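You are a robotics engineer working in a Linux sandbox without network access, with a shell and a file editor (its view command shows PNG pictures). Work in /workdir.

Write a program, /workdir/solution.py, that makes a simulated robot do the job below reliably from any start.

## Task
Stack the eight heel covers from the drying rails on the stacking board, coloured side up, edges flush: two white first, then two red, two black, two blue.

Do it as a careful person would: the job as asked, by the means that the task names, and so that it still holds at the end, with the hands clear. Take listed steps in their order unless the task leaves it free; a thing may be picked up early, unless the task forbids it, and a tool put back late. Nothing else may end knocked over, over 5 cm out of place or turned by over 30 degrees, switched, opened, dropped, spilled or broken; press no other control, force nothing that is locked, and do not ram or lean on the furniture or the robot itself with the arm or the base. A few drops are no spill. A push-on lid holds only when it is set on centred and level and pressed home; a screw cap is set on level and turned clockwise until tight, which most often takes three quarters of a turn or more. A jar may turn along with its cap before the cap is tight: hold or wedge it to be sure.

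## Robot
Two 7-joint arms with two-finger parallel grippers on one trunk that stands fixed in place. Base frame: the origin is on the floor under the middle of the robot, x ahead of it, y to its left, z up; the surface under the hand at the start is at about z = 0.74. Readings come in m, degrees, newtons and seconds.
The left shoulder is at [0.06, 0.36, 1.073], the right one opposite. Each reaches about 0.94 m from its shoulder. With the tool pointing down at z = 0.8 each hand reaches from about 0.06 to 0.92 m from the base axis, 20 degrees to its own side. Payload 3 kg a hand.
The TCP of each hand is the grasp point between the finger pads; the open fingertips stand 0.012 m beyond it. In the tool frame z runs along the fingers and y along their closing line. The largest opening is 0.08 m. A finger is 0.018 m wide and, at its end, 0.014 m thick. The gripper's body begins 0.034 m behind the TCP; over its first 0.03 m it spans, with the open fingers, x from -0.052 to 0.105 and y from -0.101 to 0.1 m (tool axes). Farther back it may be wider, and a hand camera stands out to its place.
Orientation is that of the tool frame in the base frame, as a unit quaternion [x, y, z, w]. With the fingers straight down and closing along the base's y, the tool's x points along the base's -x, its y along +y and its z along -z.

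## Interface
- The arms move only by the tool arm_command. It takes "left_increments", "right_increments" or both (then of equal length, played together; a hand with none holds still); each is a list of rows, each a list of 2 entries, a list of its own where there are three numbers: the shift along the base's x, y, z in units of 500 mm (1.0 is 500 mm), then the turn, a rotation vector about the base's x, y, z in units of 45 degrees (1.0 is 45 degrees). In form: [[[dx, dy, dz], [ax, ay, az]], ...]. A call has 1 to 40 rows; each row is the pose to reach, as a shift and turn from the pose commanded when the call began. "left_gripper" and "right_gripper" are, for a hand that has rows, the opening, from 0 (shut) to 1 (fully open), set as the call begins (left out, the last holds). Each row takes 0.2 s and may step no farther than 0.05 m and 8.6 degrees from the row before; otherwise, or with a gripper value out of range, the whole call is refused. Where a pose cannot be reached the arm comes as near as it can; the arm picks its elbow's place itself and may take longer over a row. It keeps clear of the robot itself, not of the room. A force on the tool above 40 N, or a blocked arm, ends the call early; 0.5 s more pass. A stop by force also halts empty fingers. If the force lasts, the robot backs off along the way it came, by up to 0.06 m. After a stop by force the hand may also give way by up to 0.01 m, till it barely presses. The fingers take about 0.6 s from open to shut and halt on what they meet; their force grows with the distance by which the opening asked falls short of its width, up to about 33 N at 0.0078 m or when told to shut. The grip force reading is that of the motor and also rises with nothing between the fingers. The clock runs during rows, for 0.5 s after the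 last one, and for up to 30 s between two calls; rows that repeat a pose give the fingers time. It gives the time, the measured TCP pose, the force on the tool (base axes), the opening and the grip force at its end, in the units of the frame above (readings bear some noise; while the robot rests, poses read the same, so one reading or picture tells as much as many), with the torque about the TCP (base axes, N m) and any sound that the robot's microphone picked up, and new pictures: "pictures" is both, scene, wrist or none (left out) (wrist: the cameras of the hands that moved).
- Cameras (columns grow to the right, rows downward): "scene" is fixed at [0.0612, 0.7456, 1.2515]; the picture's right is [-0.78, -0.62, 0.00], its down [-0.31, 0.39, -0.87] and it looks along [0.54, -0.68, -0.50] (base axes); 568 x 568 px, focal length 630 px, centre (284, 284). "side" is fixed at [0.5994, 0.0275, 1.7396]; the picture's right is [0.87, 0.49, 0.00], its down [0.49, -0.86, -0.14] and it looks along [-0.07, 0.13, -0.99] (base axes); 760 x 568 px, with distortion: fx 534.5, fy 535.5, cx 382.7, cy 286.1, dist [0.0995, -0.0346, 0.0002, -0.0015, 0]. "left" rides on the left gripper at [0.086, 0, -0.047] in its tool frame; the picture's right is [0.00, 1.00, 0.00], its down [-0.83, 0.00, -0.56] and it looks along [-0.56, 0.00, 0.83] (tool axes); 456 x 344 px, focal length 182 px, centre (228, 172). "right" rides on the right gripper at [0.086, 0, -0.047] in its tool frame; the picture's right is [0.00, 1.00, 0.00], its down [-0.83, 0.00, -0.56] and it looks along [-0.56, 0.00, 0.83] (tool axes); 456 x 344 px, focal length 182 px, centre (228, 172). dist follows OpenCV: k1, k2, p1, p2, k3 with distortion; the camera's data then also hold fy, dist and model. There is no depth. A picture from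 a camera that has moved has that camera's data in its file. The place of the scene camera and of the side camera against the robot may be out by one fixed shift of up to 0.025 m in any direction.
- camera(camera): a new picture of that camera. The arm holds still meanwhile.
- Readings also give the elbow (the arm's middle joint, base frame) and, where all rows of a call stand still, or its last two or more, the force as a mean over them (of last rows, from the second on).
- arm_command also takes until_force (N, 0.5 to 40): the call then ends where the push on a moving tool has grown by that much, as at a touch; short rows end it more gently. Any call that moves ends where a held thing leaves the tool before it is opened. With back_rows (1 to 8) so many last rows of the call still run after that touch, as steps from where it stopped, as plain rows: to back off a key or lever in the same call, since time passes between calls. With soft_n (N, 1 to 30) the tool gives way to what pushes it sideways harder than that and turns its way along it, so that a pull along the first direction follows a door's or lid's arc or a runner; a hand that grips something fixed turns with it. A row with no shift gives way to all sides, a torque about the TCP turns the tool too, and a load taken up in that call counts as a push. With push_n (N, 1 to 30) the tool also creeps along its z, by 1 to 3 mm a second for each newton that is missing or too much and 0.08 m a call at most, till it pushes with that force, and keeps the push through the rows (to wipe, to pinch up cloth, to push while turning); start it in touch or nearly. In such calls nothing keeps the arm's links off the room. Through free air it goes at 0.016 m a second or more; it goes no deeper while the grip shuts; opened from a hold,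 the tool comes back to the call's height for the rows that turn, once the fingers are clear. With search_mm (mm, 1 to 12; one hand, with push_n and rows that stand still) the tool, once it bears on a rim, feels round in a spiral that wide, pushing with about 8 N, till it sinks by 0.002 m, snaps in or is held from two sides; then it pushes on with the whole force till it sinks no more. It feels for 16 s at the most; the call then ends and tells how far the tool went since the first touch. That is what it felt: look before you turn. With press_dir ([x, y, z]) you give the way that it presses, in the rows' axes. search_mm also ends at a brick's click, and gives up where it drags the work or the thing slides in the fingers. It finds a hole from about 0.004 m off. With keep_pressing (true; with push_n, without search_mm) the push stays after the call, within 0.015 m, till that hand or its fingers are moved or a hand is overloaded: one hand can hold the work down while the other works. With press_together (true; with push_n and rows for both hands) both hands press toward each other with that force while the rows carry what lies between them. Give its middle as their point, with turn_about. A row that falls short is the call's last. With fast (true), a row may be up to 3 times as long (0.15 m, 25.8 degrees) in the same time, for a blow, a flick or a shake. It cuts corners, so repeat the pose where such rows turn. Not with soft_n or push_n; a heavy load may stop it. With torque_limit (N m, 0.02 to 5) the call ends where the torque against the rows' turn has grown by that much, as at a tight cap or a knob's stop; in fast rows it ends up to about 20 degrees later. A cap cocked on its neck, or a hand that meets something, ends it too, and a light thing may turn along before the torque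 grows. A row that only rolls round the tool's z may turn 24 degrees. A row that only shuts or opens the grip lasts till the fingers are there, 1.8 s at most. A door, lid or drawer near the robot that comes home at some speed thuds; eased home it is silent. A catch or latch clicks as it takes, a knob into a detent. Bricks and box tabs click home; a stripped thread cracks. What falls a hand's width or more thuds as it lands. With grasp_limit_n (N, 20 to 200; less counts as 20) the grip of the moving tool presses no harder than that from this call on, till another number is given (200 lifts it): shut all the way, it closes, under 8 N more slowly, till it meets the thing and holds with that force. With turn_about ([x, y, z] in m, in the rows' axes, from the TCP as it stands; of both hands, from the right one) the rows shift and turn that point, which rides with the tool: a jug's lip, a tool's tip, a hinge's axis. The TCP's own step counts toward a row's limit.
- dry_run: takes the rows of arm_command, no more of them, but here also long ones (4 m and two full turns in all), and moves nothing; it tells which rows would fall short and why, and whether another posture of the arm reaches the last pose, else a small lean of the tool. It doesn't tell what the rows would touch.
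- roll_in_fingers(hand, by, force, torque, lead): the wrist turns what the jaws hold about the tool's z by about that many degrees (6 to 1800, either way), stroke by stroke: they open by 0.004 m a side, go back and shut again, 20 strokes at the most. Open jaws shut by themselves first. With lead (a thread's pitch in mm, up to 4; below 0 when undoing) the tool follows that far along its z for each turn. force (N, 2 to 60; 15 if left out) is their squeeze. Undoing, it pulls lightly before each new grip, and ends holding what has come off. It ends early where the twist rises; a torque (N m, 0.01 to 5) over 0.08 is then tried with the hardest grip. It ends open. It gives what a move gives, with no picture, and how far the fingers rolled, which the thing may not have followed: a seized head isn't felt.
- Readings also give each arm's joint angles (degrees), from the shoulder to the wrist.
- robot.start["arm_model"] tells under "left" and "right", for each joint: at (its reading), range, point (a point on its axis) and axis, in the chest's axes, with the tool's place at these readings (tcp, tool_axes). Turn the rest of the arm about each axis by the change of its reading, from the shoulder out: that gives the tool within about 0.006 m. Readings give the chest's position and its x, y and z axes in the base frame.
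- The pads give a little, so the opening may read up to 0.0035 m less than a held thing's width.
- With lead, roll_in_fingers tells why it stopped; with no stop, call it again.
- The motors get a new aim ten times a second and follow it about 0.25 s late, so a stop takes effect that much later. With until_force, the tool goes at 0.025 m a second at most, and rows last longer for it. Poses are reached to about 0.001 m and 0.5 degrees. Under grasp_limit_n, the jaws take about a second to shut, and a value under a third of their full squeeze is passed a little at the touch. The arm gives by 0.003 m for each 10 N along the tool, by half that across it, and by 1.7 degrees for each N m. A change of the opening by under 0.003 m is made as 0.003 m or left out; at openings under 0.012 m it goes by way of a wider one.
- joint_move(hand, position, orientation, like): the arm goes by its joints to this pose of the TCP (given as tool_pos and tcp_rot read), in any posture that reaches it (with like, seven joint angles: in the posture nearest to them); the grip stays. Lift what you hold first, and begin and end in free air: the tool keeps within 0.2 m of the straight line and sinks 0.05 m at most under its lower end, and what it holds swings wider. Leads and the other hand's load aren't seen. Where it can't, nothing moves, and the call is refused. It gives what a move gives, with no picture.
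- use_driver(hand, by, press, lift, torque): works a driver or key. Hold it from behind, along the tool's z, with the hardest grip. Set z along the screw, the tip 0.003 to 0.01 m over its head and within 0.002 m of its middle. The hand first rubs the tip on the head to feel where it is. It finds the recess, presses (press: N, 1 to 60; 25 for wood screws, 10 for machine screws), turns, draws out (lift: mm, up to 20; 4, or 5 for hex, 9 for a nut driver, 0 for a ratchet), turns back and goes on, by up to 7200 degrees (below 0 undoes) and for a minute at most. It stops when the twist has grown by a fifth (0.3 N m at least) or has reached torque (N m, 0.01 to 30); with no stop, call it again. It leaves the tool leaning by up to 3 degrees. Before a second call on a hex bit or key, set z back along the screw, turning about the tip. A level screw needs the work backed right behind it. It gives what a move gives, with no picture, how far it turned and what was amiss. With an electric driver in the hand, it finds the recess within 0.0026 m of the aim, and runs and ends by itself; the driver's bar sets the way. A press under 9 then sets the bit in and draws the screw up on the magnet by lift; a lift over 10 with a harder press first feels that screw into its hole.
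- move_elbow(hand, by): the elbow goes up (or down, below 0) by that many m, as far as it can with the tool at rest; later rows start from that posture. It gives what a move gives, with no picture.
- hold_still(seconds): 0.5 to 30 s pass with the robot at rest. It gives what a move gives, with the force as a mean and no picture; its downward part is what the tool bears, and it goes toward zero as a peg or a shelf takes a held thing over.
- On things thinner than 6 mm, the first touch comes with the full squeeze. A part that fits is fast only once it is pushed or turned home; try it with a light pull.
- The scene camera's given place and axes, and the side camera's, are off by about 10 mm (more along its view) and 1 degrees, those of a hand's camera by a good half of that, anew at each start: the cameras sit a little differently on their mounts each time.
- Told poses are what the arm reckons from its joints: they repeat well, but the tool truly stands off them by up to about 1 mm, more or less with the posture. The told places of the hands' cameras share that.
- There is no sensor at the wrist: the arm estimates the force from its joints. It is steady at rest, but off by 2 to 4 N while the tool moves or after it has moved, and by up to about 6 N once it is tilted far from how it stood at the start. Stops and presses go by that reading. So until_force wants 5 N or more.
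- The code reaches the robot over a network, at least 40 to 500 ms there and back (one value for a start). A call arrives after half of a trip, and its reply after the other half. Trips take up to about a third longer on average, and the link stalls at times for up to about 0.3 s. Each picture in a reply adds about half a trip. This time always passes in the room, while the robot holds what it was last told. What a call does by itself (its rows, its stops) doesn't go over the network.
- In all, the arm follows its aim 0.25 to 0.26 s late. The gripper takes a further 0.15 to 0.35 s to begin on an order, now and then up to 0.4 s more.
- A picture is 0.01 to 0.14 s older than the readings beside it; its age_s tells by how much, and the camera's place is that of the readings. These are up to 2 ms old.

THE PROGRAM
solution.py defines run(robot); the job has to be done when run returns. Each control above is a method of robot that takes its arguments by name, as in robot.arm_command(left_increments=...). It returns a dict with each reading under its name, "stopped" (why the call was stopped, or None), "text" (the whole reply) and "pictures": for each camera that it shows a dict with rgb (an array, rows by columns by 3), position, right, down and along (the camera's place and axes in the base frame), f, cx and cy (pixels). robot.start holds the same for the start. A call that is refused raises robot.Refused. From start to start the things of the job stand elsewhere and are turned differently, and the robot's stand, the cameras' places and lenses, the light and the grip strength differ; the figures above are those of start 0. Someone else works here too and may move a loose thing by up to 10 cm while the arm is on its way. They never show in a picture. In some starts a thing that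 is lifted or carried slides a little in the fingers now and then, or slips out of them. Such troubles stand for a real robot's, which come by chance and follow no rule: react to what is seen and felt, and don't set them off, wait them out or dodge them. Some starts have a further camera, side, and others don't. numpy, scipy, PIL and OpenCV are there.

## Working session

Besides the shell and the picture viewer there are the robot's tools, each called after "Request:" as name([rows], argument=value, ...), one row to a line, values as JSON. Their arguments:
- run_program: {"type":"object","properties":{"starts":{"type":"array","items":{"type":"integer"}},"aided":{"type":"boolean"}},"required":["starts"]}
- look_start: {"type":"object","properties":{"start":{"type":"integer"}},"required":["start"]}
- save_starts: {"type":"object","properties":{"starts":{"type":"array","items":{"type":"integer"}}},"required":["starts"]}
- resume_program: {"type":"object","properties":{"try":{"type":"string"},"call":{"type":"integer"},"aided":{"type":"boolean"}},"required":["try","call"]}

Start 0 reads:
clock: 0.0
left_tool_pos: [0.3533, 0.3754, 1.0853]
left_tcp_rot: [0.0, 1.0, 0.0, 0.0]
left_ft_force: [0.0, 0.0, 0.0]
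left_ft_torque: [0.0, 0.0, 0.0]
left_finger_gap: 0.0799
left_grip_force: 0.1
left_joint angles: [0.2, -48.9, -2.8, 158.4, -2.3, 70.5, -0.9]
left_elbow: [-0.124, 0.365, 1.3432]
right_tool_pos: [0.485, 0.0164, 1.0583]
right_tcp_rot: [0.0, 1.0, 0.0, 0.0]
right_ft_force: [0.0, 0.0, 0.0]
right_ft_torque: [0.0, 0.0, 0.0]
right_finger_gap: 0.0799
right_grip_force: 0.1
right_joint angles: [36.7, 4.1, 5.0, 115.4, -0.4, 60.6, 41.8]
right_elbow: [0.14, -0.2921, 1.382]
chest position: [0.0002, -0.0, 1.073]
chest axes: [[1.0, 0.0004, 0.0], [-0.0004, 1.0, 0.0], [0.0, 0.0, 1.0]]
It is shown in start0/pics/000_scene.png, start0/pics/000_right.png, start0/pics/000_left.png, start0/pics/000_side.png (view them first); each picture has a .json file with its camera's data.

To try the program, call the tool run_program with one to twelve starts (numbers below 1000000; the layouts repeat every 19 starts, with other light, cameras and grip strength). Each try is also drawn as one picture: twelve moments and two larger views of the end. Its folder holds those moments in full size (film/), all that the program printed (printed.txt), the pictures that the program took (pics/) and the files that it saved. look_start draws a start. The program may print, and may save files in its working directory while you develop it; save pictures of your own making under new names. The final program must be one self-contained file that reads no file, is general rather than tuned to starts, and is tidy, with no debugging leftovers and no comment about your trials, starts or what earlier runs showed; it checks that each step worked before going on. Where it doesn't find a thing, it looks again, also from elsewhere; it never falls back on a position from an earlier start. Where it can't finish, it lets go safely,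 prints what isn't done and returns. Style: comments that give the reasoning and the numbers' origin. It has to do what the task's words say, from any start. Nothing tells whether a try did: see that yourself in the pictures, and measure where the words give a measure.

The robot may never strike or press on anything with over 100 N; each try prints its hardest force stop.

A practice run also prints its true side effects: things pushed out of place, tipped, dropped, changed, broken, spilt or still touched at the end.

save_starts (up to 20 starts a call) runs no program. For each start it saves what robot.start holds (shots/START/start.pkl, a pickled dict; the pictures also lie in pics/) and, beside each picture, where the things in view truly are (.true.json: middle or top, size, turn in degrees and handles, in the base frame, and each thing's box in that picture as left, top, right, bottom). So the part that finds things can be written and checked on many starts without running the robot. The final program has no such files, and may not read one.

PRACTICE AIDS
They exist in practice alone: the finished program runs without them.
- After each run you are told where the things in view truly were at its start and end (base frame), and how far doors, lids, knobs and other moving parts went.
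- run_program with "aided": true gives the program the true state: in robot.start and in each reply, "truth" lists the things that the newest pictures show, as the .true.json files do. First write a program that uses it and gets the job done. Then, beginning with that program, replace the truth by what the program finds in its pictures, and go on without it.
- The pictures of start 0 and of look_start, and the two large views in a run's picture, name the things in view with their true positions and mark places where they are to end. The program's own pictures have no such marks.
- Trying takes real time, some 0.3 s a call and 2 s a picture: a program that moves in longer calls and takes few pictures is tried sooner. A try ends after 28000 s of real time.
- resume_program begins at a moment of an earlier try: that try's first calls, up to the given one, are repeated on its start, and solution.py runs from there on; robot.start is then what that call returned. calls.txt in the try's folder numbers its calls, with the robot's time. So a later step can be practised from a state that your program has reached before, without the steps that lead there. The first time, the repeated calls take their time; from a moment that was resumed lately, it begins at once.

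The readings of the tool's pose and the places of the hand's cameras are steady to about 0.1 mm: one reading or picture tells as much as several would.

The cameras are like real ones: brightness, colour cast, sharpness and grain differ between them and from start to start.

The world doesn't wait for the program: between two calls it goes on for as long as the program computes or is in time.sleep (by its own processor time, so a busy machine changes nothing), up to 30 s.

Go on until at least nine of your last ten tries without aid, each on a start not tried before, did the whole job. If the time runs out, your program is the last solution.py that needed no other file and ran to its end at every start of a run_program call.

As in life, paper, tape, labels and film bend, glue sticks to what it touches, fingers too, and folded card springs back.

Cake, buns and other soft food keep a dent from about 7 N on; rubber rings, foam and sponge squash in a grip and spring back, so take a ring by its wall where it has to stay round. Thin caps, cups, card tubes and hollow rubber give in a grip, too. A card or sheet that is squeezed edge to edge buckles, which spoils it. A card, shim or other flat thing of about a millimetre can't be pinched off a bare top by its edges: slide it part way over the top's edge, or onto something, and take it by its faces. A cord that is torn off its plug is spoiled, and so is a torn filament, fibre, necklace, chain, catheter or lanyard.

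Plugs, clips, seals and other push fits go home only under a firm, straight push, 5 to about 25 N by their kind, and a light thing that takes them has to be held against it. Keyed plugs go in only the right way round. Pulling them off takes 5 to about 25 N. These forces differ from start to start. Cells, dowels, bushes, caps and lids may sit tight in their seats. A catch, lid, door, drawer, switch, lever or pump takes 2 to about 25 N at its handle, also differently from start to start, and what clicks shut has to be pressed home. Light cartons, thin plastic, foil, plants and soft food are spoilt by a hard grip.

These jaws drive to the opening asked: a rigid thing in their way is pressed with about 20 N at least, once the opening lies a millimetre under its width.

```bash
cd /workdir; ls -laR . | head -50; cat start0/pics/*.json; nproc; python -V
```

```text
.:
total 16
drwxr-xr-x  4 agent agent 4096 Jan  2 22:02 .
drwxr-xr-x 22 root  root  4096 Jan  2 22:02 ..
drwxr-xr-x  2 agent agent 4096 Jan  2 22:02 pics
drwxr-xr-x  3 agent agent 4096 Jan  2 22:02 start0

./pics:
total 8
drwxr-xr-x 2 agent agent 4096 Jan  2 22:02 .
drwxr-xr-x 4 agent agent 4096 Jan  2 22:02 ..

./start0:
total 12
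drwxr-xr-x 3 agent agent 4096 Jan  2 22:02 .
drwxr-xr-x 4 agent agent 4096 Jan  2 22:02 ..
drwxr-xr-x 2 agent agent 4096 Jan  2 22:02 pics

./start0/pics:
total 1412
drwxr-xr-x 2 agent agent   4096 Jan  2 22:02 .
drwxr-xr-x 3 agent agent   4096 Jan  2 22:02 ..
-rw-r--r-- 1 agent agent    195 Jan  1  1970 000_left.json
-rw-r--r-- 1 agent agent 182506 Jan  1  1970 000_left.png
-rw-r--r-- 1 agent agent    194 Jan  1  1970 000_right.json
-rw-r--r-- 1 agent agent 221553 Jan  1  1970 000_right.png
-rw-r--r-- 1 agent agent    198 Jan  1  1970 000_scene.json
-rw-r--r-- 1 agent agent 479949 Jan  1  1970 000_scene.png
-rw-r--r-- 1 agent agent    276 Jan  1  1970 000_side.json
-rw-r--r-- 1 agent agent 526072 Jan  1  1970 000_side.png
{"position": [0.2672, 0.3745, 1.1326], "right": [-0.0005, 1.0, -0.0004], "down": [0.827, 0.0006, 0.5622], "along": [0.5622, -0.0001, -0.827], "f": 181.5, "cx": 228.0, "cy": 172.0, "age_s": 0.021}{"position": [0.3983, 0.0153, 1.1053], "right": [-0.0001, 1.0, -0.0014], "down": [0.827, 0.0009, 0.5621], "along": [0.5621, -0.001, -0.827], "f": 181.5, "cx": 228.0, "cy": 172.0, "age_s": 0.019}{"position": [0.0612, 0.7456, 1.2515], "right": [-0.7813, -0.6241, 0.0], "down": [-0.3093, 0.3873, -0.8685], "along": [0.542, -0.6786, -0.4957], "f": 629.8, "cx": 284.0, "cy": 284.0, "age_s": 0.052}{"position": [0.5994, 0.0275, 1.7396], "right": [0.8693, 0.4943, 0.0], "down": [0.4891, -0.8602, -0.1445], "along": [-0.0714, 0.1256, -0.9895], "f": 534.5, "cx": 382.7, "cy": 286.1, "fy": 535.5, "dist": [0.0995, -0.0346, 0.0002, -0.0015, 0], "model": "radial", "age_s": 0.079}2
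Python 3.13.15
```

View /workdir/start0/pics/000_scene.png

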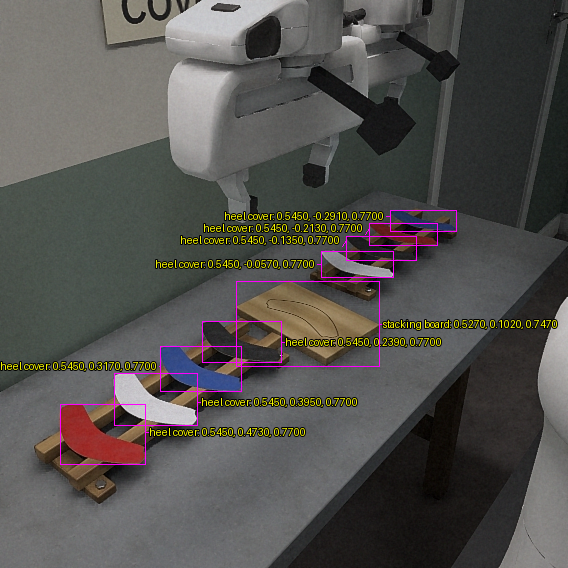

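View /workdir/start0/pics/000_right.png

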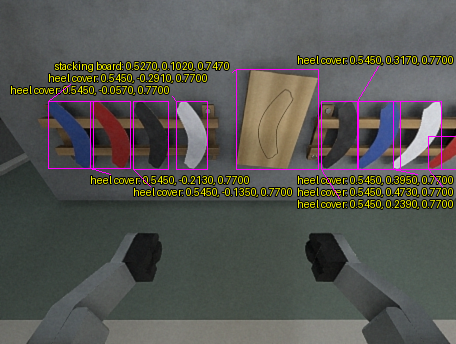

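View /workdir/start0/pics/000_left.png

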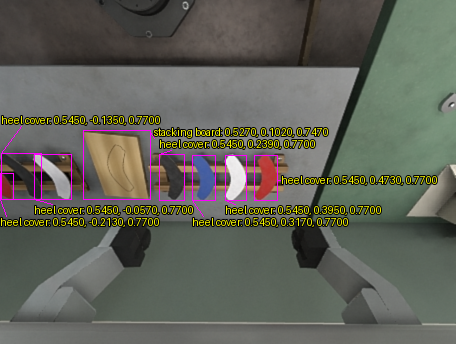

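View /workdir/start0/pics/000_side.png

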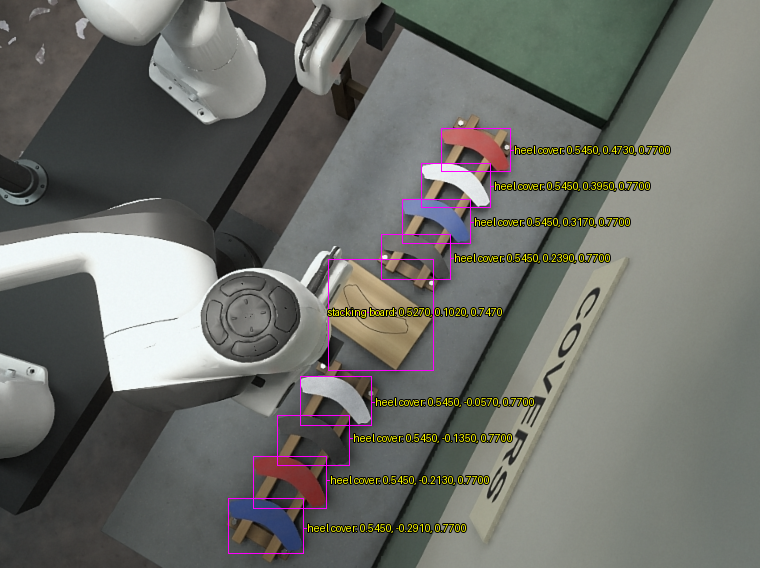

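Request:
save_starts(starts=[0,1,2,3,4,5,6,7,8,9,10,11,12,13,14,15,16,17,18])

```text
shots/0: start.pkl, pics/000_scene.true.json, pics/000_right.true.json, pics/000_left.true.json, pics/000_side.true.json
shots/1: start.pkl, pics/000_scene.true.json, pics/000_right.true.json, pics/000_left.true.json, pics/000_side.true.json
shots/2: start.pkl, pics/000_scene.true.json, pics/000_right.true.json, pics/000_left.true.json, pics/000_side.true.json
shots/3: start.pkl, pics/000_scene.true.json, pics/000_right.true.json, pics/000_left.true.json, pics/000_side.true.json
shots/4: start.pkl, pics/000_scene.true.json, pics/000_right.true.json, pics/000_left.true.json, pics/000_side.true.json
shots/5: start.pkl, pics/000_scene.true.json, pics/000_right.true.json, pics/000_left.true.json, pics/000_side.true.json
shots/6: start.pkl, pics/000_scene.true.json, pics/000_right.true.json, pics/000_left.true.json, pics/000_side.true.json
shots/7: start.pkl, pics/000_scene.true.json, pics/000_right.true.json, pics/000_left.true.json, pics/000_side.true.json
shots/8: start.pkl, pics/000_scene.true.json, pics/000_right.true.json, pics/000_left.true.json, pics/000_side.true.json
shots/9: start.pkl, pics/000_scene.true.json, pics/000_right.true.json, pics/000_left.true.json, pics/000_side.true.json
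shots/10: start.pkl, pics/000_scene.true.json, pics/000_right.true.json, pics/000_left.true.json, pics/000_side.true.json
shots/11: start.pkl, pics/000_scene.true.json, pics/000_right.true.json, pics/000_left.true.json, pics/000_side.true.json
shots/12: start.pkl, pics/000_scene.true.json, pics/000_right.true.json, pics/000_left.true.json, pics/000_side.true.json
shots/13: start.pkl, pics/000_scene.true.json, pics/000_right.true.json, pics/000_left.true.json, pics/000_side.true.json
shots/14: start.pkl, pics/000_scene.true.json, pics/000_right.true.json, pics/000_left.true.json, pics/000_side.true.json
shots/15: start.pkl, pics/000_scene.true.json, pics/000_right.true.json, pics/000_left.true.json, pics/000_side.true.json
shots/16: start.pkl, pics/000_scene.true.json, pics/000_right.true.json, pics/000_left.true.json, pics/000_side.true.json
shots/17: start.pkl, pics/000_scene.true.json, pics/000_right.true.json, pics/000_left.true.json, pics/000_side.true.json
shots/18: start.pkl, pics/000_scene.true.json, pics/000_right.true.json, pics/000_left.true.json, pics/000_side.true.json
```

```bash
cd /workdir; ls -R shots | head -40; cat shots/0/pics/*right.true.json shots/0/*right.true.json; pip list 2>/dev/null; free -g
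```

```text
shots:
0
1
10
11
12
13
14
15
16
17
18
2
3
4
5
6
7
8
9

shots/0:
pics
start.pkl

shots/0/pics:
000_left.json
000_left.png
000_left.true.json
000_right.json
000_right.png
000_right.true.json
000_scene.json
000_scene.png
000_scene.true.json
000_side.json
000_side.png
000_side.true.json

shots/1:
{"time_s": 0.0, "things": [{"name": "heel cover", "centre": [0.545, 0.395, 0.77], "corners": [[0.474, 0.39, 0.769], [0.478, 0.379, 0.769], [0.612, 0.379, 0.769], [0.616, 0.39, 0.769]], "top_z": 0.771, "own_corners": [[0.514, 0.417, 0.771], [0.488, 0.372, 0.77], [0.602, 0.372, 0.77], [0.576, 0.417, 0.771]], "lies_open": 1.0, "box": [393, 101, 441, 169]}, {"name": "heel cover", "centre": [0.545, -0.057, 0.77], "corners": [[0.474, -0.062, 0.769], [0.478, -0.073, 0.769], [0.612, -0.073, 0.769], [0.616, -0.062, 0.769]], "top_z": 0.771, "own_corners": [[0.514, -0.035, 0.771], [0.488, -0.08, 0.77], [0.602, -0.08, 0.77], [0.576, -0.035, 0.771]], "lies_open": 1.0, "box": [176, 101, 207, 169]}, {"name": "heel cover", "centre": [0.545, 0.473, 0.77], "corners": [[0.474, 0.468, 0.769], [0.478, 0.457, 0.769], [0.612, 0.457, 0.769], [0.616, 0.468, 0.769]], "top_z": 0.771, "own_corners": [[0.514, 0.495, 0.771], [0.488, 0.449, 0.77], [0.602, 0.45, 0.77], [0.576, 0.495, 0.771]], "lies_open": 1.0, "box": [428, 136, 456, 169]}, {"name": "heel cover", "centre": [0.545, -0.213, 0.77], "corners": [[0.474, -0.218, 0.769], [0.478, -0.229, 0.769], [0.612, -0.229, 0.769], [0.616, -0.218, 0.769]], "top_z": 0.771, "own_corners": [[0.514, -0.191, 0.771], [0.488, -0.237, 0.77], [0.602, -0.236, 0.77], [0.576, -0.191, 0.771]], "lies_open": 1.0, "box": [90, 101, 130, 168]}, {"name": "heel cover", "centre": [0.545, 0.239, 0.77], "corners": [[0.474, 0.234, 0.769], [0.478, 0.223, 0.769], [0.612, 0.223, 0.769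], [0.616, 0.234, 0.769]], "top_z": 0.771, "own_corners": [[0.514, 0.261, 0.771], [0.488, 0.215, 0.77], [0.602, 0.216, 0.77], [0.576, 0.261, 0.771]], "lies_open": 1.0, "box": [321, 101, 358, 169]}, {"name": "heel cover", "centre": [0.545, -0.135, 0.77], "corners": [[0.474, -0.14, 0.769], [0.478, -0.151, 0.769], [0.612, -0.151, 0.769], [0.616, -0.14, 0.769]], "top_z": 0.771, "own_corners": [[0.514, -0.113, 0.771], [0.488, -0.159, 0.77], [0.602, -0.158, 0.77], [0.576, -0.113, 0.771]], "lies_open": 1.0, "box": [133, 101, 168, 169]}, {"name": "heel cover", "centre": [0.545, 0.317, 0.77], "corners": [[0.474, 0.312, 0.769], [0.478, 0.301, 0.769], [0.612, 0.301, 0.769], [0.616, 0.312, 0.769]], "top_z": 0.771, "own_corners": [[0.514, 0.339, 0.771], [0.488, 0.293, 0.77], [0.602, 0.294, 0.77], [0.576, 0.339, 0.771]], "lies_open": 1.0, "box": [357, 101, 400, 169]}, {"name": "heel cover", "centre": [0.545, -0.291, 0.77], "corners": [[0.474, -0.296, 0.769], [0.478, -0.307, 0.769], [0.612, -0.307, 0.769], [0.616, -0.296, 0.769]], "top_z": 0.771, "own_corners": [[0.514, -0.269, 0.771], [0.488, -0.314, 0.77], [0.602, -0.314, 0.77], [0.576, -0.269, 0.771]], "lies_open": 1.0, "box": [48, 101, 93, 168]}, {"name": "stacking board", "centre": [0.527, 0.102, 0.747], "size": [0.12, 0.19, 0.015], "yaw": 84.0, "tilt": 0, "foot_top_z": [0.74, 0.755], "box": [236, 69, 318, 169]}]}               total        used        free      shared  buff/cache   available
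Mem:               3           0           3           0           0           3
Swap:              0           0           0cat: 'shots/0/*right.true.json': No such file or directory
```

```bash
cd /workdir; cat > summ.py <<'E'
import pickle, json, glob, numpy as np
from PIL import Image
for s in range(19):
    d=pickle.load(open(f'shots/{s}/start.pkl','rb'))
    if s==0:
        for k,v in d.items():
            if k!='pictures': print(k,v)
    th={}
    for f in glob.glob(f'shots/{s}/pics/*.true.json'):
        for t in json.load(open(f))['things']:
            th[(t['name'],tuple(t['centre']))]=t
    print(s,list(d['pictures']),d['left_tool_pos'],d['right_tool_pos'],d['left_tcp_rot'],d['right_tcp_rot'],d['chest position'])
    for k in sorted(th,key=lambda k:k[1][1]):
        t=th[k]
        if 'own_corners' in t:
            c=np.array(t['own_corners'])
            v=c[2]-c[1]
            print('   ',k,round(np.degrees(np.arctan2(v[1],v[0])),1),np.round(np.linalg.norm(v),3),np.round(np.linalg.norm(c[3]-c[0]),3),np.round(np.linalg.norm(c[1]-c[0]),3),t['top_z'])
        else: print('   ',t)
E
python summ.py
```

```text
stopped None
text clock: 0.0
left_tool_pos: [0.3533, 0.3754, 1.0853]
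left_tcp_rot: [0.0, 1.0, 0.0, 0.0]
left_ft_force: [0.0, 0.0, 0.0]
left_ft_torque: [0.0, 0.0, 0.0]
left_finger_gap: 0.0799
left_grip_force: 0.1
left_joint angles: [0.2, -48.9, -2.8, 158.4, -2.3, 70.5, -0.9]
left_elbow: [-0.124, 0.365, 1.3432]
right_tool_pos: [0.485, 0.0164, 1.0583]
right_tcp_rot: [0.0, 1.0, 0.0, 0.0]
right_ft_force: [0.0, 0.0, 0.0]
right_ft_torque: [0.0, 0.0, 0.0]
right_finger_gap: 0.0799
right_grip_force: 0.1
right_joint angles: [36.7, 4.1, 5.0, 115.4, -0.4, 60.6, 41.8]
right_elbow: [0.14, -0.2921, 1.382]
chest position: [0.0002, -0.0, 1.073]
chest axes: [[1.0, 0.0004, 0.0], [-0.0004, 1.0, 0.0], [0.0, 0.0, 1.0]]
clock 0.0
left_tool_pos [0.3533, 0.3754, 1.0853]
left_tcp_rot [0.0, 1.0, 0.0, 0.0]
left_ft_force [0.0, 0.0, 0.0]
left_ft_torque [0.0, 0.0, 0.0]
left_finger_gap 0.0799
left_grip_force 0.1
left_joint angles [0.2, -48.9, -2.8, 158.4, -2.3, 70.5, -0.9]
left_elbow [-0.124, 0.365, 1.3432]
right_tool_pos [0.485, 0.0164, 1.0583]
right_tcp_rot [0.0, 1.0, 0.0, 0.0]
right_ft_force [0.0, 0.0, 0.0]
right_ft_torque [0.0, 0.0, 0.0]
right_finger_gap 0.0799
right_grip_force 0.1
right_joint angles [36.7, 4.1, 5.0, 115.4, -0.4, 60.6, 41.8]
right_elbow [0.14, -0.2921, 1.382]
chest position [0.0002, -0.0, 1.073]
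chest axes [[1.0, 0.0004, 0.0], [-0.0004, 1.0, 0.0], [0.0, 0.0, 1.0]]
arm_model {'left': {'at': [0.23, -48.92, -2.81, 158.38, -2.26, 70.51, -0.85], 'range': [[-164.0, 164.0], [-99.0, 99.0], [-164.0, 164.0], [6.0, 174.0], [-164.0, 164.0], [-33.0, 179.0], [-209.0, 119.0]], 'point': [[0.06, 0.36, 0.0], [0.06, 0.36, 0.0], [-0.1782, 0.361, 0.2077], [-0.124, 0.3648, 0.2698], [0.2654, 0.3739, 0.2194], [0.2654, 0.3739, 0.2194], [0.3534, 0.3752, 0.1124]], 'axis': [[0.0, 0.0, -1.0], [0.004, 1.0, 0.0], [0.7538, -0.003, -0.6571], [-0.0282, 0.9989, -0.0369], [-0.9426, -0.0143, 0.3335], [-0.015, 0.9999, 0.0003], [-0.0002, -0.0003, 1.0]], 'slides': [False, False, False, False, False, False, False], 'tcp': [0.3534, 0.3753, 0.0124], 'tool_axes': [[-1.0, -0.0001, -0.0002], [-0.0001, 1.0, 0.0003], [0.0002, 0.0003, -1.0]]}, 'right': {'at': [36.66, 4.08, 4.96, 115.38, -0.43, 60.58, 41.83], 'range': [[-164.0, 164.0], [-99.0, 99.0], [-164.0, 164.0], [6.0, 174.0], [-164.0, 164.0], [-33.0, 179.0], [-209.0, 119.0]], 'point': [[0.06, -0.36, 0.0], [0.06, -0.36, 0.0], [0.078, -0.3466, 0.3152], [0.1395, -0.2919, 0.3093], [0.4194, -0.0424, 0.1925], [0.4194, -0.0424, 0.1925], [0.485, 0.0162, 0.0854]], 'axis': [[0.0, 0.0, 1.0], [-0.5971, 0.8022, 0.0], [0.0571, 0.0425, 0.9975], [-0.664, 0.7477, 0.0062], [0.6492, 0.5805, -0.4915], [-0.6668, 0.7453, -0.0004], [0.0, -0.0006, -1.0]], 'slides': [False, False, False, False, False, False, False], 'tcp': [0.485, 0.0162, -0.0146], 'tool_axes': [[-1.0, 0.0002, 0.0], [0.0002, 1.0, -0.0006], [0.0, -0.0006, -1.0]]}}
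0 ['scene', 'right', 'left', 'side'] [0.3533, 0.3754, 1.0853] [0.485, 0.0164, 1.0583] [0.0, 1.0, 0.0, 0.0] [0.0, 1.0, 0.0, 0.0] [0.0002, -0.0, 1.073]
    ('heel cover', (0.545, -0.291, 0.77)) 0.0 0.114 0.062 0.052 0.771
    ('heel cover', (0.545, -0.213, 0.77)) 0.5 0.114 0.062 0.053 0.771
    ('heel cover', (0.545, -0.135, 0.77)) 0.5 0.114 0.062 0.053 0.771
    ('heel cover', (0.545, -0.057, 0.77)) 0.0 0.114 0.062 0.052 0.771
    {'name': 'stacking board', 'centre': [0.527, 0.102, 0.747], 'size': [0.12, 0.19, 0.015], 'yaw': 84.0, 'tilt': 0, 'foot_top_z': [0.74, 0.755], 'box': [83, 130, 150, 199]}
    ('heel cover', (0.545, 0.239, 0.77)) 0.5 0.114 0.062 0.053 0.771
    ('heel cover', (0.545, 0.317, 0.77)) 0.5 0.114 0.062 0.053 0.771
    ('heel cover', (0.545, 0.395, 0.77)) 0.0 0.114 0.062 0.052 0.771
    ('heel cover', (0.545, 0.473, 0.77)) 0.5 0.114 0.062 0.053 0.771
1 ['scene', 'right', 'left', 'side'] [0.3789, 0.3487, 1.0436] [0.6348, -0.0141, 1.0814] [-0.001, 1.0, 0.0, 0.0] [0.0, 1.0, 0.0, 0.0] [-0.0, -0.0001, 1.073]
    ('heel cover', (0.495, -0.342, 0.77)) 0.0 0.114 0.062 0.053 0.771
    ('heel cover', (0.495, -0.264, 0.77)) 0.0 0.114 0.062 0.053 0.771
    ('heel cover', (0.495, -0.186, 0.77)) 0.0 0.114 0.062 0.053 0.771
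    ('heel cover', (0.495, -0.108, 0.77)) 0.0 0.114 0.062 0.053 0.771
    {'name': 'stacking board', 'centre': [0.541, 0.048, 0.747], 'size': [0.12, 0.19, 0.015], 'yaw': -68.0, 'tilt': 0, 'foot_top_z': [0.74, 0.755], 'box': [34, 130, 141, 211]}
    ('heel cover', (0.495, 0.188, 0.77)) 0.0 0.114 0.062 0.053 0.771
    ('heel cover', (0.495, 0.266, 0.77)) 0.0 0.114 0.062 0.053 0.771
    ('heel cover', (0.495, 0.344, 0.77)) 0.0 0.114 0.062 0.053 0.771
    ('heel cover', (0.495, 0.422, 0.77)) 0.0 0.114 0.062 0.053 0.771
2 ['scene', 'right', 'left', 'side'] [0.4697, 0.3162, 1.061] [0.4082, -0.0394, 1.0737] [0.0, 1.0, 0.0, 0.0] [-0.001, 1.0, 0.0, 0.0] [-0.0, 0.0, 1.0731]
    ('heel cover', (0.645, -0.392, 0.77)) 0.0 0.114 0.062 0.053 0.771
    ('heel cover', (0.645, -0.314, 0.77)) 0.0 0.114 0.062 0.053 0.771
    ('heel cover', (0.645, -0.236, 0.77)) 0.0 0.114 0.062 0.053 0.771
    ('heel cover', (0.645, -0.158, 0.77)) 0.0 0.114 0.062 0.053 0.771
    {'name': 'stacking board', 'centre': [0.588, -0.006, 0.747], 'size': [0.12, 0.19, 0.015], 'yaw': -102.0, 'tilt': 0, 'foot_top_z': [0.74, 0.755], 'box': [35, 107, 117, 194]}
    ('heel cover', (0.645, 0.138, 0.77)) 0.0 0.114 0.062 0.053 0.771
    ('heel cover', (0.645, 0.216, 0.77)) 0.0 0.114 0.062 0.053 0.771
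    ('heel cover', (0.645, 0.294, 0.77)) 0.0 0.114 0.062 0.053 0.771
    ('heel cover', (0.645, 0.372, 0.77)) 0.0 0.114 0.062 0.053 0.771
3 ['scene', 'right', 'left', 'side'] [0.5242, 0.3912, 1.0788] [0.6338, -0.1213, 1.0382] [0.0, 1.0, -0.001, 0.0] [0.0, 1.0, 0.0, 0.0] [0.0001, -0.0001, 1.0729]
    ('heel cover', (0.595, -0.392, 0.77)) 0.0 0.114 0.062 0.053 0.771
    ('heel cover', (0.595, -0.314, 0.77)) 0.0 0.114 0.062 0.053 0.771
    ('heel cover', (0.595, -0.236, 0.77)) 0.0 0.114 0.062 0.053 0.771
    ('heel cover', (0.595, -0.158, 0.77)) 0.0 0.114 0.062 0.053 0.771
    {'name': 'stacking board', 'centre': [0.652, 0.006, 0.747], 'size': [0.12, 0.19, 0.015], 'yaw': -60.0, 'tilt': 0, 'foot_top_z': [0.74, 0.755], 'box': [15, 108, 120, 192]}
    ('heel cover', (0.595, 0.138, 0.77)) 0.0 0.114 0.062 0.053 0.771
    ('heel cover', (0.595, 0.216, 0.77)) 0.0 0.114 0.062 0.053 0.771
    ('heel cover', (0.595, 0.294, 0.77)) 0.0 0.114 0.062 0.053 0.771
    ('heel cover', (0.595, 0.372, 0.77)) 0.0 0.114 0.062 0.053 0.771
4 ['scene', 'right', 'left', 'side'] [0.4547, 0.5123, 1.0702] [0.4815, 0.062, 0.9813] [-0.001, 1.0, -0.001, 0.0] [0.0, 1.0, 0.0, 0.0] [-0.0001, 0.0, 1.073]
    ('heel cover', (0.545, -0.292, 0.77)) 0.0 0.114 0.062 0.053 0.771
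    ('heel cover', (0.545, -0.214, 0.77)) 0.0 0.114 0.062 0.053 0.771
    ('heel cover', (0.545, -0.136, 0.77)) 0.0 0.114 0.062 0.053 0.771
    ('heel cover', (0.545, -0.058, 0.77)) 0.0 0.114 0.062 0.053 0.771
    {'name': 'stacking board', 'centre': [0.595, 0.106, 0.747], 'size': [0.12, 0.19, 0.015], 'yaw': 130.0, 'tilt': 0, 'foot_top_z': [0.74, 0.755], 'box': [0, 117, 102, 201]}
    ('heel cover', (0.545, 0.238, 0.77)) 0.0 0.114 0.062 0.053 0.771
    ('heel cover', (0.545, 0.316, 0.77)) 0.0 0.114 0.062 0.053 0.771
    ('heel cover', (0.545, 0.394, 0.77)) 0.0 0.114 0.062 0.053 0.771
    ('heel cover', (0.545, 0.472, 0.77)) 0.0 0.114 0.062 0.053 0.771
5 ['scene', 'right', 'left', 'side'] [0.5188, 0.4244, 1.0092] [0.4071, -0.0514, 1.0468] [0.0, 1.0, 0.001, -0.001] [0.0, 1.0, -0.001, 0.001] [0.0001, 0.0001, 1.0731]
    ('heel cover', (0.595, -0.392, 0.77)) 0.0 0.114 0.062 0.053 0.771
    ('heel cover', (0.595, -0.314, 0.77)) 0.0 0.114 0.062 0.053 0.771
    ('heel cover', (0.595, -0.236, 0.77)) 0.0 0.114 0.062 0.053 0.771
    ('heel cover', (0.595, -0.158, 0.77)) 0.0 0.114 0.062 0.053 0.771
    {'name': 'stacking board', 'centre': [0.55, -0.025, 0.747], 'size': [0.12, 0.19, 0.015], 'yaw': -66.0, 'tilt': 0, 'foot_top_z': [0.74, 0.755], 'box': [0, 119, 41, 176]}
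    ('heel cover', (0.595, 0.138, 0.77)) 0.0 0.114 0.062 0.053 0.771
    ('heel cover', (0.595, 0.216, 0.77)) 0.0 0.114 0.062 0.053 0.771
    ('heel cover', (0.595, 0.294, 0.77)) 0.0 0.114 0.062 0.053 0.771
    ('heel cover', (0.595, 0.372, 0.77)) 0.0 0.114 0.062 0.053 0.771
    {'name': 'silver trim plate', 'centre': [0.415, 0.74, 0.744], 'size': [0.034, 0.034, 0.008], 'yaw': -112.0, 'tilt': 0, 'foot_top_z': [0.74, 0.748], 'box': [449, 20, 456, 41]}
6 ['scene', 'right', 'left', 'side'] [0.4123, 0.3954, 1.009] [0.4847, -0.0198, 1.0802] [0.0, 1.0, 0.001, 0.0] [0.0, 1.0, 0.0, 0.001] [0.0001, 0.0001, 1.073]
    ('heel cover', (0.645, -0.292, 0.77)) 0.0 0.114 0.062 0.053 0.771
    ('heel cover', (0.645, -0.214, 0.77)) 0.0 0.114 0.062 0.053 0.771
    ('heel cover', (0.645, -0.136, 0.77)) 0.0 0.114 0.062 0.053 0.771
    ('heel cover', (0.645, -0.058, 0.77)) 0.0 0.114 0.062 0.053 0.771
    {'name': 'stacking board', 'centre': [0.675, 0.062, 0.747], 'size': [0.12, 0.19, 0.015], 'yaw': 78.0, 'tilt': 0, 'foot_top_z': [0.74, 0.755], 'box': [57, 180, 125, 241]}
    ('heel cover', (0.645, 0.238, 0.77)) 0.0 0.114 0.062 0.053 0.771
    ('heel cover', (0.645, 0.316, 0.77)) 0.0 0.114 0.062 0.053 0.771
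    ('heel cover', (0.645, 0.394, 0.77)) 0.0 0.114 0.062 0.053 0.771
    ('heel cover', (0.645, 0.472, 0.77)) 0.0 0.114 0.062 0.053 0.771
7 ['scene', 'right', 'left', 'side'] [0.4235, 0.3353, 0.9947] [0.6343, -0.1557, 1.0814] [-0.001, 1.0, 0.0, 0.0] [0.0, 1.0, 0.0, 0.0] [-0.0001, 0.0001, 1.073]
    ('heel cover', (0.695, -0.392, 0.77)) 0.0 0.114 0.062 0.053 0.771
    ('heel cover', (0.695, -0.314, 0.77)) 0.0 0.114 0.062 0.053 0.771
    ('heel cover', (0.695, -0.236, 0.77)) 0.0 0.114 0.062 0.053 0.771
    ('heel cover', (0.695, -0.158, 0.77)) 0.0 0.114 0.062 0.053 0.771
    {'name': 'stacking board', 'centre': [0.69, -0.042, 0.747], 'size': [0.12, 0.19, 0.015], 'yaw': 88.0, 'tilt': 0, 'foot_top_z': [0.74, 0.755], 'box': [28, 187, 115, 245]}
    ('heel cover', (0.695, 0.138, 0.77)) 0.0 0.114 0.062 0.053 0.771
    ('heel cover', (0.695, 0.216, 0.77)) 0.0 0.114 0.062 0.053 0.771
    ('heel cover', (0.695, 0.294, 0.77)) 0.0 0.114 0.062 0.053 0.771
    ('heel cover', (0.695, 0.372, 0.77)) 0.0 0.114 0.062 0.053 0.771
8 ['scene', 'right', 'left', 'side'] [0.4215, 0.3809, 1.0502] [0.5595, -0.0125, 1.0209] [-0.003, 1.0, -0.001, 0.0] [0.0, 1.0, 0.0, 0.0] [-0.0, 0.0002, 1.073]
    ('heel cover', (0.545, -0.391, 0.77)) 0.0 0.114 0.062 0.052 0.771
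    ('heel cover', (0.545, -0.313, 0.77)) 0.5 0.114 0.062 0.053 0.771
    ('heel cover', (0.545, -0.235, 0.77)) 0.5 0.114 0.062 0.053 0.771
    ('heel cover', (0.545, -0.157, 0.77)) 0.0 0.114 0.062 0.052 0.771
    {'name': 'stacking board', 'centre': [0.429, -0.007, 0.747], 'size': [0.12, 0.19, 0.015], 'yaw': -38.0, 'tilt': 0, 'foot_top_z': [0.74, 0.755], 'box': [0, 66, 86, 161]}
    ('heel cover', (0.545, 0.139, 0.77)) 0.5 0.114 0.062 0.053 0.771
    ('heel cover', (0.545, 0.217, 0.77)) 0.5 0.114 0.062 0.053 0.771
    ('heel cover', (0.545, 0.295, 0.77)) 0.0 0.114 0.062 0.052 0.771
    ('heel cover', (0.545, 0.373, 0.77)) 0.5 0.114 0.062 0.053 0.771
9 ['scene', 'right', 'left', 'side'] [0.4701, 0.4867, 1.0443] [0.4765, -0.0887, 0.9871] [-0.001, 1.0, 0.0, 0.001] [-0.002, 1.0, 0.0, 0.0] [-0.0001, 0.0001, 1.073]
    ('heel cover', (0.495, -0.392, 0.77)) 0.0 0.114 0.062 0.053 0.771
    ('heel cover', (0.495, -0.314, 0.77)) 0.0 0.114 0.062 0.053 0.771
    ('heel cover', (0.495, -0.236, 0.77)) 0.0 0.114 0.062 0.053 0.771
    ('heel cover', (0.495, -0.158, 0.77)) 0.0 0.114 0.062 0.053 0.771
    {'name': 'stacking board', 'centre': [0.541, -0.029, 0.747], 'size': [0.12, 0.19, 0.015], 'yaw': 96.0, 'tilt': 0, 'foot_top_z': [0.74, 0.755], 'box': [0, 132, 37, 181]}
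    ('heel cover', (0.495, 0.138, 0.77)) 0.0 0.114 0.062 0.053 0.771
    ('heel cover', (0.495, 0.216, 0.77)) 0.0 0.114 0.062 0.053 0.771
    ('heel cover', (0.495, 0.294, 0.77)) 0.0 0.114 0.062 0.053 0.771
    ('heel cover', (0.495, 0.372, 0.77)) 0.0 0.114 0.062 0.053 0.771
    {'name': 'silver trim plate', 'centre': [0.315, 0.74, 0.744], 'size': [0.034, 0.034, 0.008], 'yaw': -112.0, 'tilt': 0, 'foot_top_z': [0.74, 0.748], 'box': [405, 0, 422, 3]}
10 ['scene', 'right', 'left', 'side'] [0.4213, 0.4651, 1.0436] [0.4806, -0.0629, 1.0002] [-0.001, 1.0, -0.001, 0.0] [0.0, 1.0, 0.001, 0.0] [0.0001, 0.0002, 1.073]
    ('heel cover', (0.645, -0.341, 0.77)) 0.0 0.114 0.062 0.052 0.771
    ('heel cover', (0.645, -0.263, 0.77)) 0.0 0.114 0.062 0.052 0.771
    ('heel cover', (0.645, -0.185, 0.77)) 0.0 0.114 0.062 0.052 0.771
    ('heel cover', (0.645, -0.107, 0.77)) 0.0 0.114 0.062 0.052 0.771
    {'name': 'stacking board', 'centre': [0.579, 0.055, 0.747], 'size': [0.12, 0.19, 0.015], 'yaw': 41.0, 'tilt': 0, 'foot_top_z': [0.74, 0.755], 'box': [6, 131, 98, 210]}
    ('heel cover', (0.645, 0.189, 0.77)) 0.0 0.114 0.062 0.052 0.771
    ('heel cover', (0.645, 0.267, 0.77)) 0.0 0.114 0.062 0.052 0.771
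    ('heel cover', (0.645, 0.345, 0.77)) 0.0 0.114 0.062 0.052 0.771
    ('heel cover', (0.645, 0.423, 0.77)) 0.0 0.114 0.062 0.052 0.771
    {'name': 'silver trim plate', 'centre': [0.465, 0.79, 0.744], 'size': [0.034, 0.034, 0.008], 'yaw': -112.0, 'tilt': 0, 'foot_top_z': [0.74, 0.748], 'box': [381, 119, 407, 139]}
11 ['scene', 'right', 'left', 'side'] [0.5118, 0.414, 1.0381] [0.4794, -0.0748, 1.0339] [0.0, 1.0, 0.0, 0.001] [0.0, 1.0, 0.0, 0.0] [-0.0, -0.0, 1.0731]
    ('heel cover', (0.495, -0.392, 0.77)) 0.0 0.114 0.062 0.053 0.771
    ('heel cover', (0.495, -0.314, 0.77)) 0.0 0.114 0.062 0.053 0.771
    ('heel cover', (0.495, -0.236, 0.77)) 0.0 0.114 0.062 0.053 0.771
    ('heel cover', (0.495, -0.158, 0.77)) 0.0 0.114 0.062 0.053 0.771
    {'name': 'stacking board', 'centre': [0.454, -0.022, 0.747], 'size': [0.12, 0.19, 0.015], 'yaw': -86.0, 'tilt': 0, 'foot_top_z': [0.74, 0.755], 'box': [0, 67, 36, 126]}
    ('heel cover', (0.495, 0.138, 0.77)) 0.0 0.114 0.062 0.053 0.771
    ('heel cover', (0.495, 0.216, 0.77)) 0.0 0.114 0.062 0.053 0.771
    ('heel cover', (0.495, 0.294, 0.77)) 0.0 0.114 0.062 0.053 0.771
    ('heel cover', (0.495, 0.372, 0.77)) 0.0 0.114 0.062 0.053 0.771
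12 ['scene', 'right', 'left', 'side'] [0.407, 0.4228, 1.0088] [0.5993, -0.0298, 0.979] [0.0, 1.0, 0.0, 0.0] [-0.001, 1.0, 0.0, -0.001] [0.0, -0.0, 1.0732]
    ('heel cover', (0.695, -0.292, 0.77)) 0.0 0.114 0.062 0.053 0.771
    ('heel cover', (0.695, -0.214, 0.77)) 0.0 0.114 0.062 0.053 0.771
    ('heel cover', (0.695, -0.136, 0.77)) 0.0 0.114 0.062 0.053 0.771
    ('heel cover', (0.695, -0.058, 0.77)) 0.0 0.114 0.062 0.053 0.771
    {'name': 'stacking board', 'centre': [0.597, 0.081, 0.747], 'size': [0.12, 0.19, 0.015], 'yaw': 43.0, 'tilt': 0, 'foot_top_z': [0.74, 0.755], 'box': [27, 154, 121, 232]}
    ('heel cover', (0.695, 0.238, 0.77)) 0.0 0.114 0.062 0.053 0.771
    ('heel cover', (0.695, 0.316, 0.77)) 0.0 0.114 0.062 0.053 0.771
    ('heel cover', (0.695, 0.394, 0.77)) 0.0 0.114 0.062 0.053 0.771
    ('heel cover', (0.695, 0.472, 0.77)) 0.0 0.114 0.062 0.053 0.771
13 ['scene', 'right', 'left', 'side'] [0.3678, 0.4336, 1.0858] [0.5191, 0.0117, 1.0762] [0.0, 1.0, 0.0, 0.0] [0.0, 1.0, 0.0, 0.0] [0.0001, -0.0002, 1.073]
    ('heel cover', (0.545, -0.342, 0.77)) 0.0 0.114 0.062 0.053 0.771
    ('heel cover', (0.545, -0.264, 0.77)) 0.0 0.114 0.062 0.053 0.771
    ('heel cover', (0.545, -0.186, 0.77)) 0.0 0.114 0.062 0.053 0.771
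    ('heel cover', (0.545, -0.108, 0.77)) 0.0 0.114 0.062 0.053 0.771
    {'name': 'stacking board', 'centre': [0.513, 0.039, 0.747], 'size': [0.12, 0.19, 0.015], 'yaw': 75.0, 'tilt': 0, 'foot_top_z': [0.74, 0.755], 'box': [31, 122, 103, 197]}
    ('heel cover', (0.545, 0.188, 0.77)) 0.0 0.114 0.062 0.053 0.771
    ('heel cover', (0.545, 0.266, 0.77)) 0.0 0.114 0.062 0.053 0.771
    ('heel cover', (0.545, 0.344, 0.77)) 0.0 0.114 0.062 0.053 0.771
    ('heel cover', (0.545, 0.422, 0.77)) 0.0 0.114 0.062 0.053 0.771
14 ['scene', 'right', 'left', 'side'] [0.4931, 0.3618, 1.051] [0.4789, -0.0744, 1.0284] [0.003, 1.0, 0.001, -0.001] [0.0, 1.0, -0.001, -0.001] [0.0, -0.0001, 1.0728]
    ('heel cover', (0.595, -0.392, 0.77)) 0.0 0.114 0.062 0.053 0.771
    ('heel cover', (0.595, -0.314, 0.77)) 0.0 0.114 0.062 0.053 0.771
    ('heel cover', (0.595, -0.236, 0.77)) 0.0 0.114 0.062 0.053 0.771
    ('heel cover', (0.595, -0.158, 0.77)) 0.0 0.114 0.062 0.053 0.771
    {'name': 'stacking board', 'centre': [0.51, -0.05, 0.747], 'size': [0.12, 0.19, 0.015], 'yaw': -65.0, 'tilt': 0, 'foot_top_z': [0.74, 0.755], 'box': [0, 70, 73, 165]}
    ('heel cover', (0.595, 0.138, 0.77)) 0.0 0.114 0.062 0.053 0.771
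    ('heel cover', (0.595, 0.216, 0.77)) 0.0 0.114 0.062 0.053 0.771
    ('heel cover', (0.595, 0.294, 0.77)) 0.0 0.114 0.062 0.053 0.771
    ('heel cover', (0.595, 0.372, 0.77)) 0.0 0.114 0.062 0.053 0.771
15 ['scene', 'right', 'left', 'side'] [0.446, 0.353, 1.0814] [0.541, -0.0269, 1.0318] [0.001, 1.0, 0.0, 0.001] [0.0, 1.0, 0.001, 0.001] [-0.0, -0.0001, 1.073]
    ('heel cover', (0.595, -0.392, 0.77)) 0.0 0.114 0.062 0.053 0.771
    ('heel cover', (0.595, -0.314, 0.77)) 0.0 0.114 0.062 0.053 0.771
    ('heel cover', (0.595, -0.236, 0.77)) 0.0 0.114 0.062 0.053 0.771
    ('heel cover', (0.595, -0.158, 0.77)) 0.0 0.114 0.062 0.053 0.771
    {'name': 'stacking board', 'centre': [0.631, -0.004, 0.747], 'size': [0.12, 0.19, 0.015], 'yaw': -106.0, 'tilt': 0, 'foot_top_z': [0.74, 0.755], 'box': [54, 139, 118, 210]}
    ('heel cover', (0.595, 0.138, 0.77)) 0.0 0.114 0.062 0.053 0.771
    ('heel cover', (0.595, 0.216, 0.77)) 0.0 0.114 0.062 0.053 0.771
    ('heel cover', (0.595, 0.294, 0.77)) 0.0 0.114 0.062 0.053 0.771
    ('heel cover', (0.595, 0.372, 0.77)) 0.0 0.114 0.062 0.053 0.771
16 ['scene', 'right', 'left', 'side'] [0.3969, 0.3561, 1.0415] [0.5716, -0.1129, 1.0001] [0.0, 1.0, 0.0, 0.0] [0.0, 1.0, 0.0, 0.0] [0.0, 0.0002, 1.0732]
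    ('heel cover', (0.695, -0.392, 0.77)) 0.0 0.114 0.062 0.053 0.771
    ('heel cover', (0.695, -0.314, 0.77)) 0.0 0.114 0.062 0.053 0.771
    ('heel cover', (0.695, -0.236, 0.77)) 0.0 0.114 0.062 0.053 0.771
    ('heel cover', (0.695, -0.158, 0.77)) 0.0 0.114 0.062 0.053 0.771
    {'name': 'stacking board', 'centre': [0.622, 0.002, 0.747], 'size': [0.12, 0.19, 0.015], 'yaw': 73.0, 'tilt': 0, 'foot_top_z': [0.74, 0.755], 'box': [50, 159, 115, 226]}
    ('heel cover', (0.695, 0.138, 0.77)) 0.0 0.114 0.062 0.053 0.771
    ('heel cover', (0.695, 0.216, 0.77)) 0.0 0.114 0.062 0.053 0.771
    ('heel cover', (0.695, 0.294, 0.77)) 0.0 0.114 0.062 0.053 0.771
    ('heel cover', (0.695, 0.372, 0.77)) 0.0 0.114 0.062 0.053 0.771
17 ['scene', 'right', 'left', 'side'] [0.414, 0.4064, 0.9921] [0.6602, -0.013, 1.0553] [-0.003, 1.0, -0.001, 0.0] [-0.001, 1.0, 0.0, 0.0] [0.0, 0.0001, 1.0729]
    ('heel cover', (0.545, -0.391, 0.77)) 0.0 0.114 0.062 0.052 0.771
    ('heel cover', (0.545, -0.313, 0.77)) 0.5 0.114 0.062 0.053 0.771
    ('heel cover', (0.545, -0.235, 0.77)) 0.5 0.114 0.062 0.053 0.771
    ('heel cover', (0.545, -0.157, 0.77)) 0.0 0.114 0.062 0.052 0.771
    {'name': 'stacking board', 'centre': [0.616, -0.004, 0.747], 'size': [0.12, 0.19, 0.015], 'yaw': -114.0, 'tilt': 0, 'foot_top_z': [0.74, 0.755], 'box': [0, 161, 76, 239]}
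    ('heel cover', (0.545, 0.139, 0.77)) 0.5 0.114 0.062 0.053 0.771
    ('heel cover', (0.545, 0.217, 0.77)) 0.5 0.114 0.062 0.053 0.771
    ('heel cover', (0.545, 0.295, 0.77)) 0.0 0.114 0.062 0.052 0.771
    ('heel cover', (0.545, 0.373, 0.77)) 0.5 0.114 0.062 0.053 0.771
    {'name': 'silver trim plate', 'centre': [0.365, 0.74, 0.744], 'size': [0.034, 0.034, 0.008], 'yaw': -112.0, 'tilt': 0, 'foot_top_z': [0.74, 0.748], 'box': [437, 66, 456, 95]}
18 ['scene', 'right', 'left', 'side'] [0.4769, 0.442, 1.0326] [0.4076, -0.0462, 1.0655] [0.0, 1.0, 0.0, 0.0] [-0.001, 1.0, 0.0, 0.001] [0.0001, 0.0001, 1.0731]
    ('heel cover', (0.645, -0.392, 0.77)) 0.0 0.114 0.062 0.053 0.771
    ('heel cover', (0.645, -0.314, 0.77)) 0.0 0.114 0.062 0.053 0.771
    ('heel cover', (0.645, -0.236, 0.77)) 0.0 0.114 0.062 0.053 0.771
    ('heel cover', (0.645, -0.158, 0.77)) 0.0 0.114 0.062 0.053 0.771
    {'name': 'stacking board', 'centre': [0.56, -0.042, 0.747], 'size': [0.12, 0.19, 0.015], 'yaw': -90.0, 'tilt': 0, 'foot_top_z': [0.74, 0.755], 'box': [0, 118, 47, 189]}
    ('heel cover', (0.645, 0.138, 0.77)) 0.0 0.114 0.062 0.053 0.771
    ('heel cover', (0.645, 0.216, 0.77)) 0.0 0.114 0.062 0.053 0.771
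    ('heel cover', (0.645, 0.294, 0.77)) 0.0 0.114 0.062 0.053 0.771
    ('heel cover', (0.645, 0.372, 0.77)) 0.0 0.114 0.062 0.053 0.771
    {'name': 'silver trim plate', 'centre': [0.465, 0.74, 0.744], 'size': [0.034, 0.034, 0.008], 'yaw': -112.0, 'tilt': 0, 'foot_top_z': [0.74, 0.748], 'box': [382, 88, 410, 112]}
```

```bash
cd /workdir; cat > mont.py <<'E'
import sys
from PIL import Image
import pickle
for cam,n in (('right',4),('left',4),('scene',5)):
    ims=[Image.fromarray(pickle.load(open(f'shots/{s}/start.pkl','rb'))['pictures'][cam]['rgb']) for s in range(19)]
    if cam=='scene': ims=[i.resize((380,380)) for i in ims]
    w,h=ims[0].size
    M=Image.new('RGB',(w*n,h*((19+n-1)//n)))
    for i,im in enumerate(ims): M.paste(im,((i%n)*w,(i//n)*h))
    M.save(f'm_{cam}.png')
E
python mont.py
```

```text
(no output)
```

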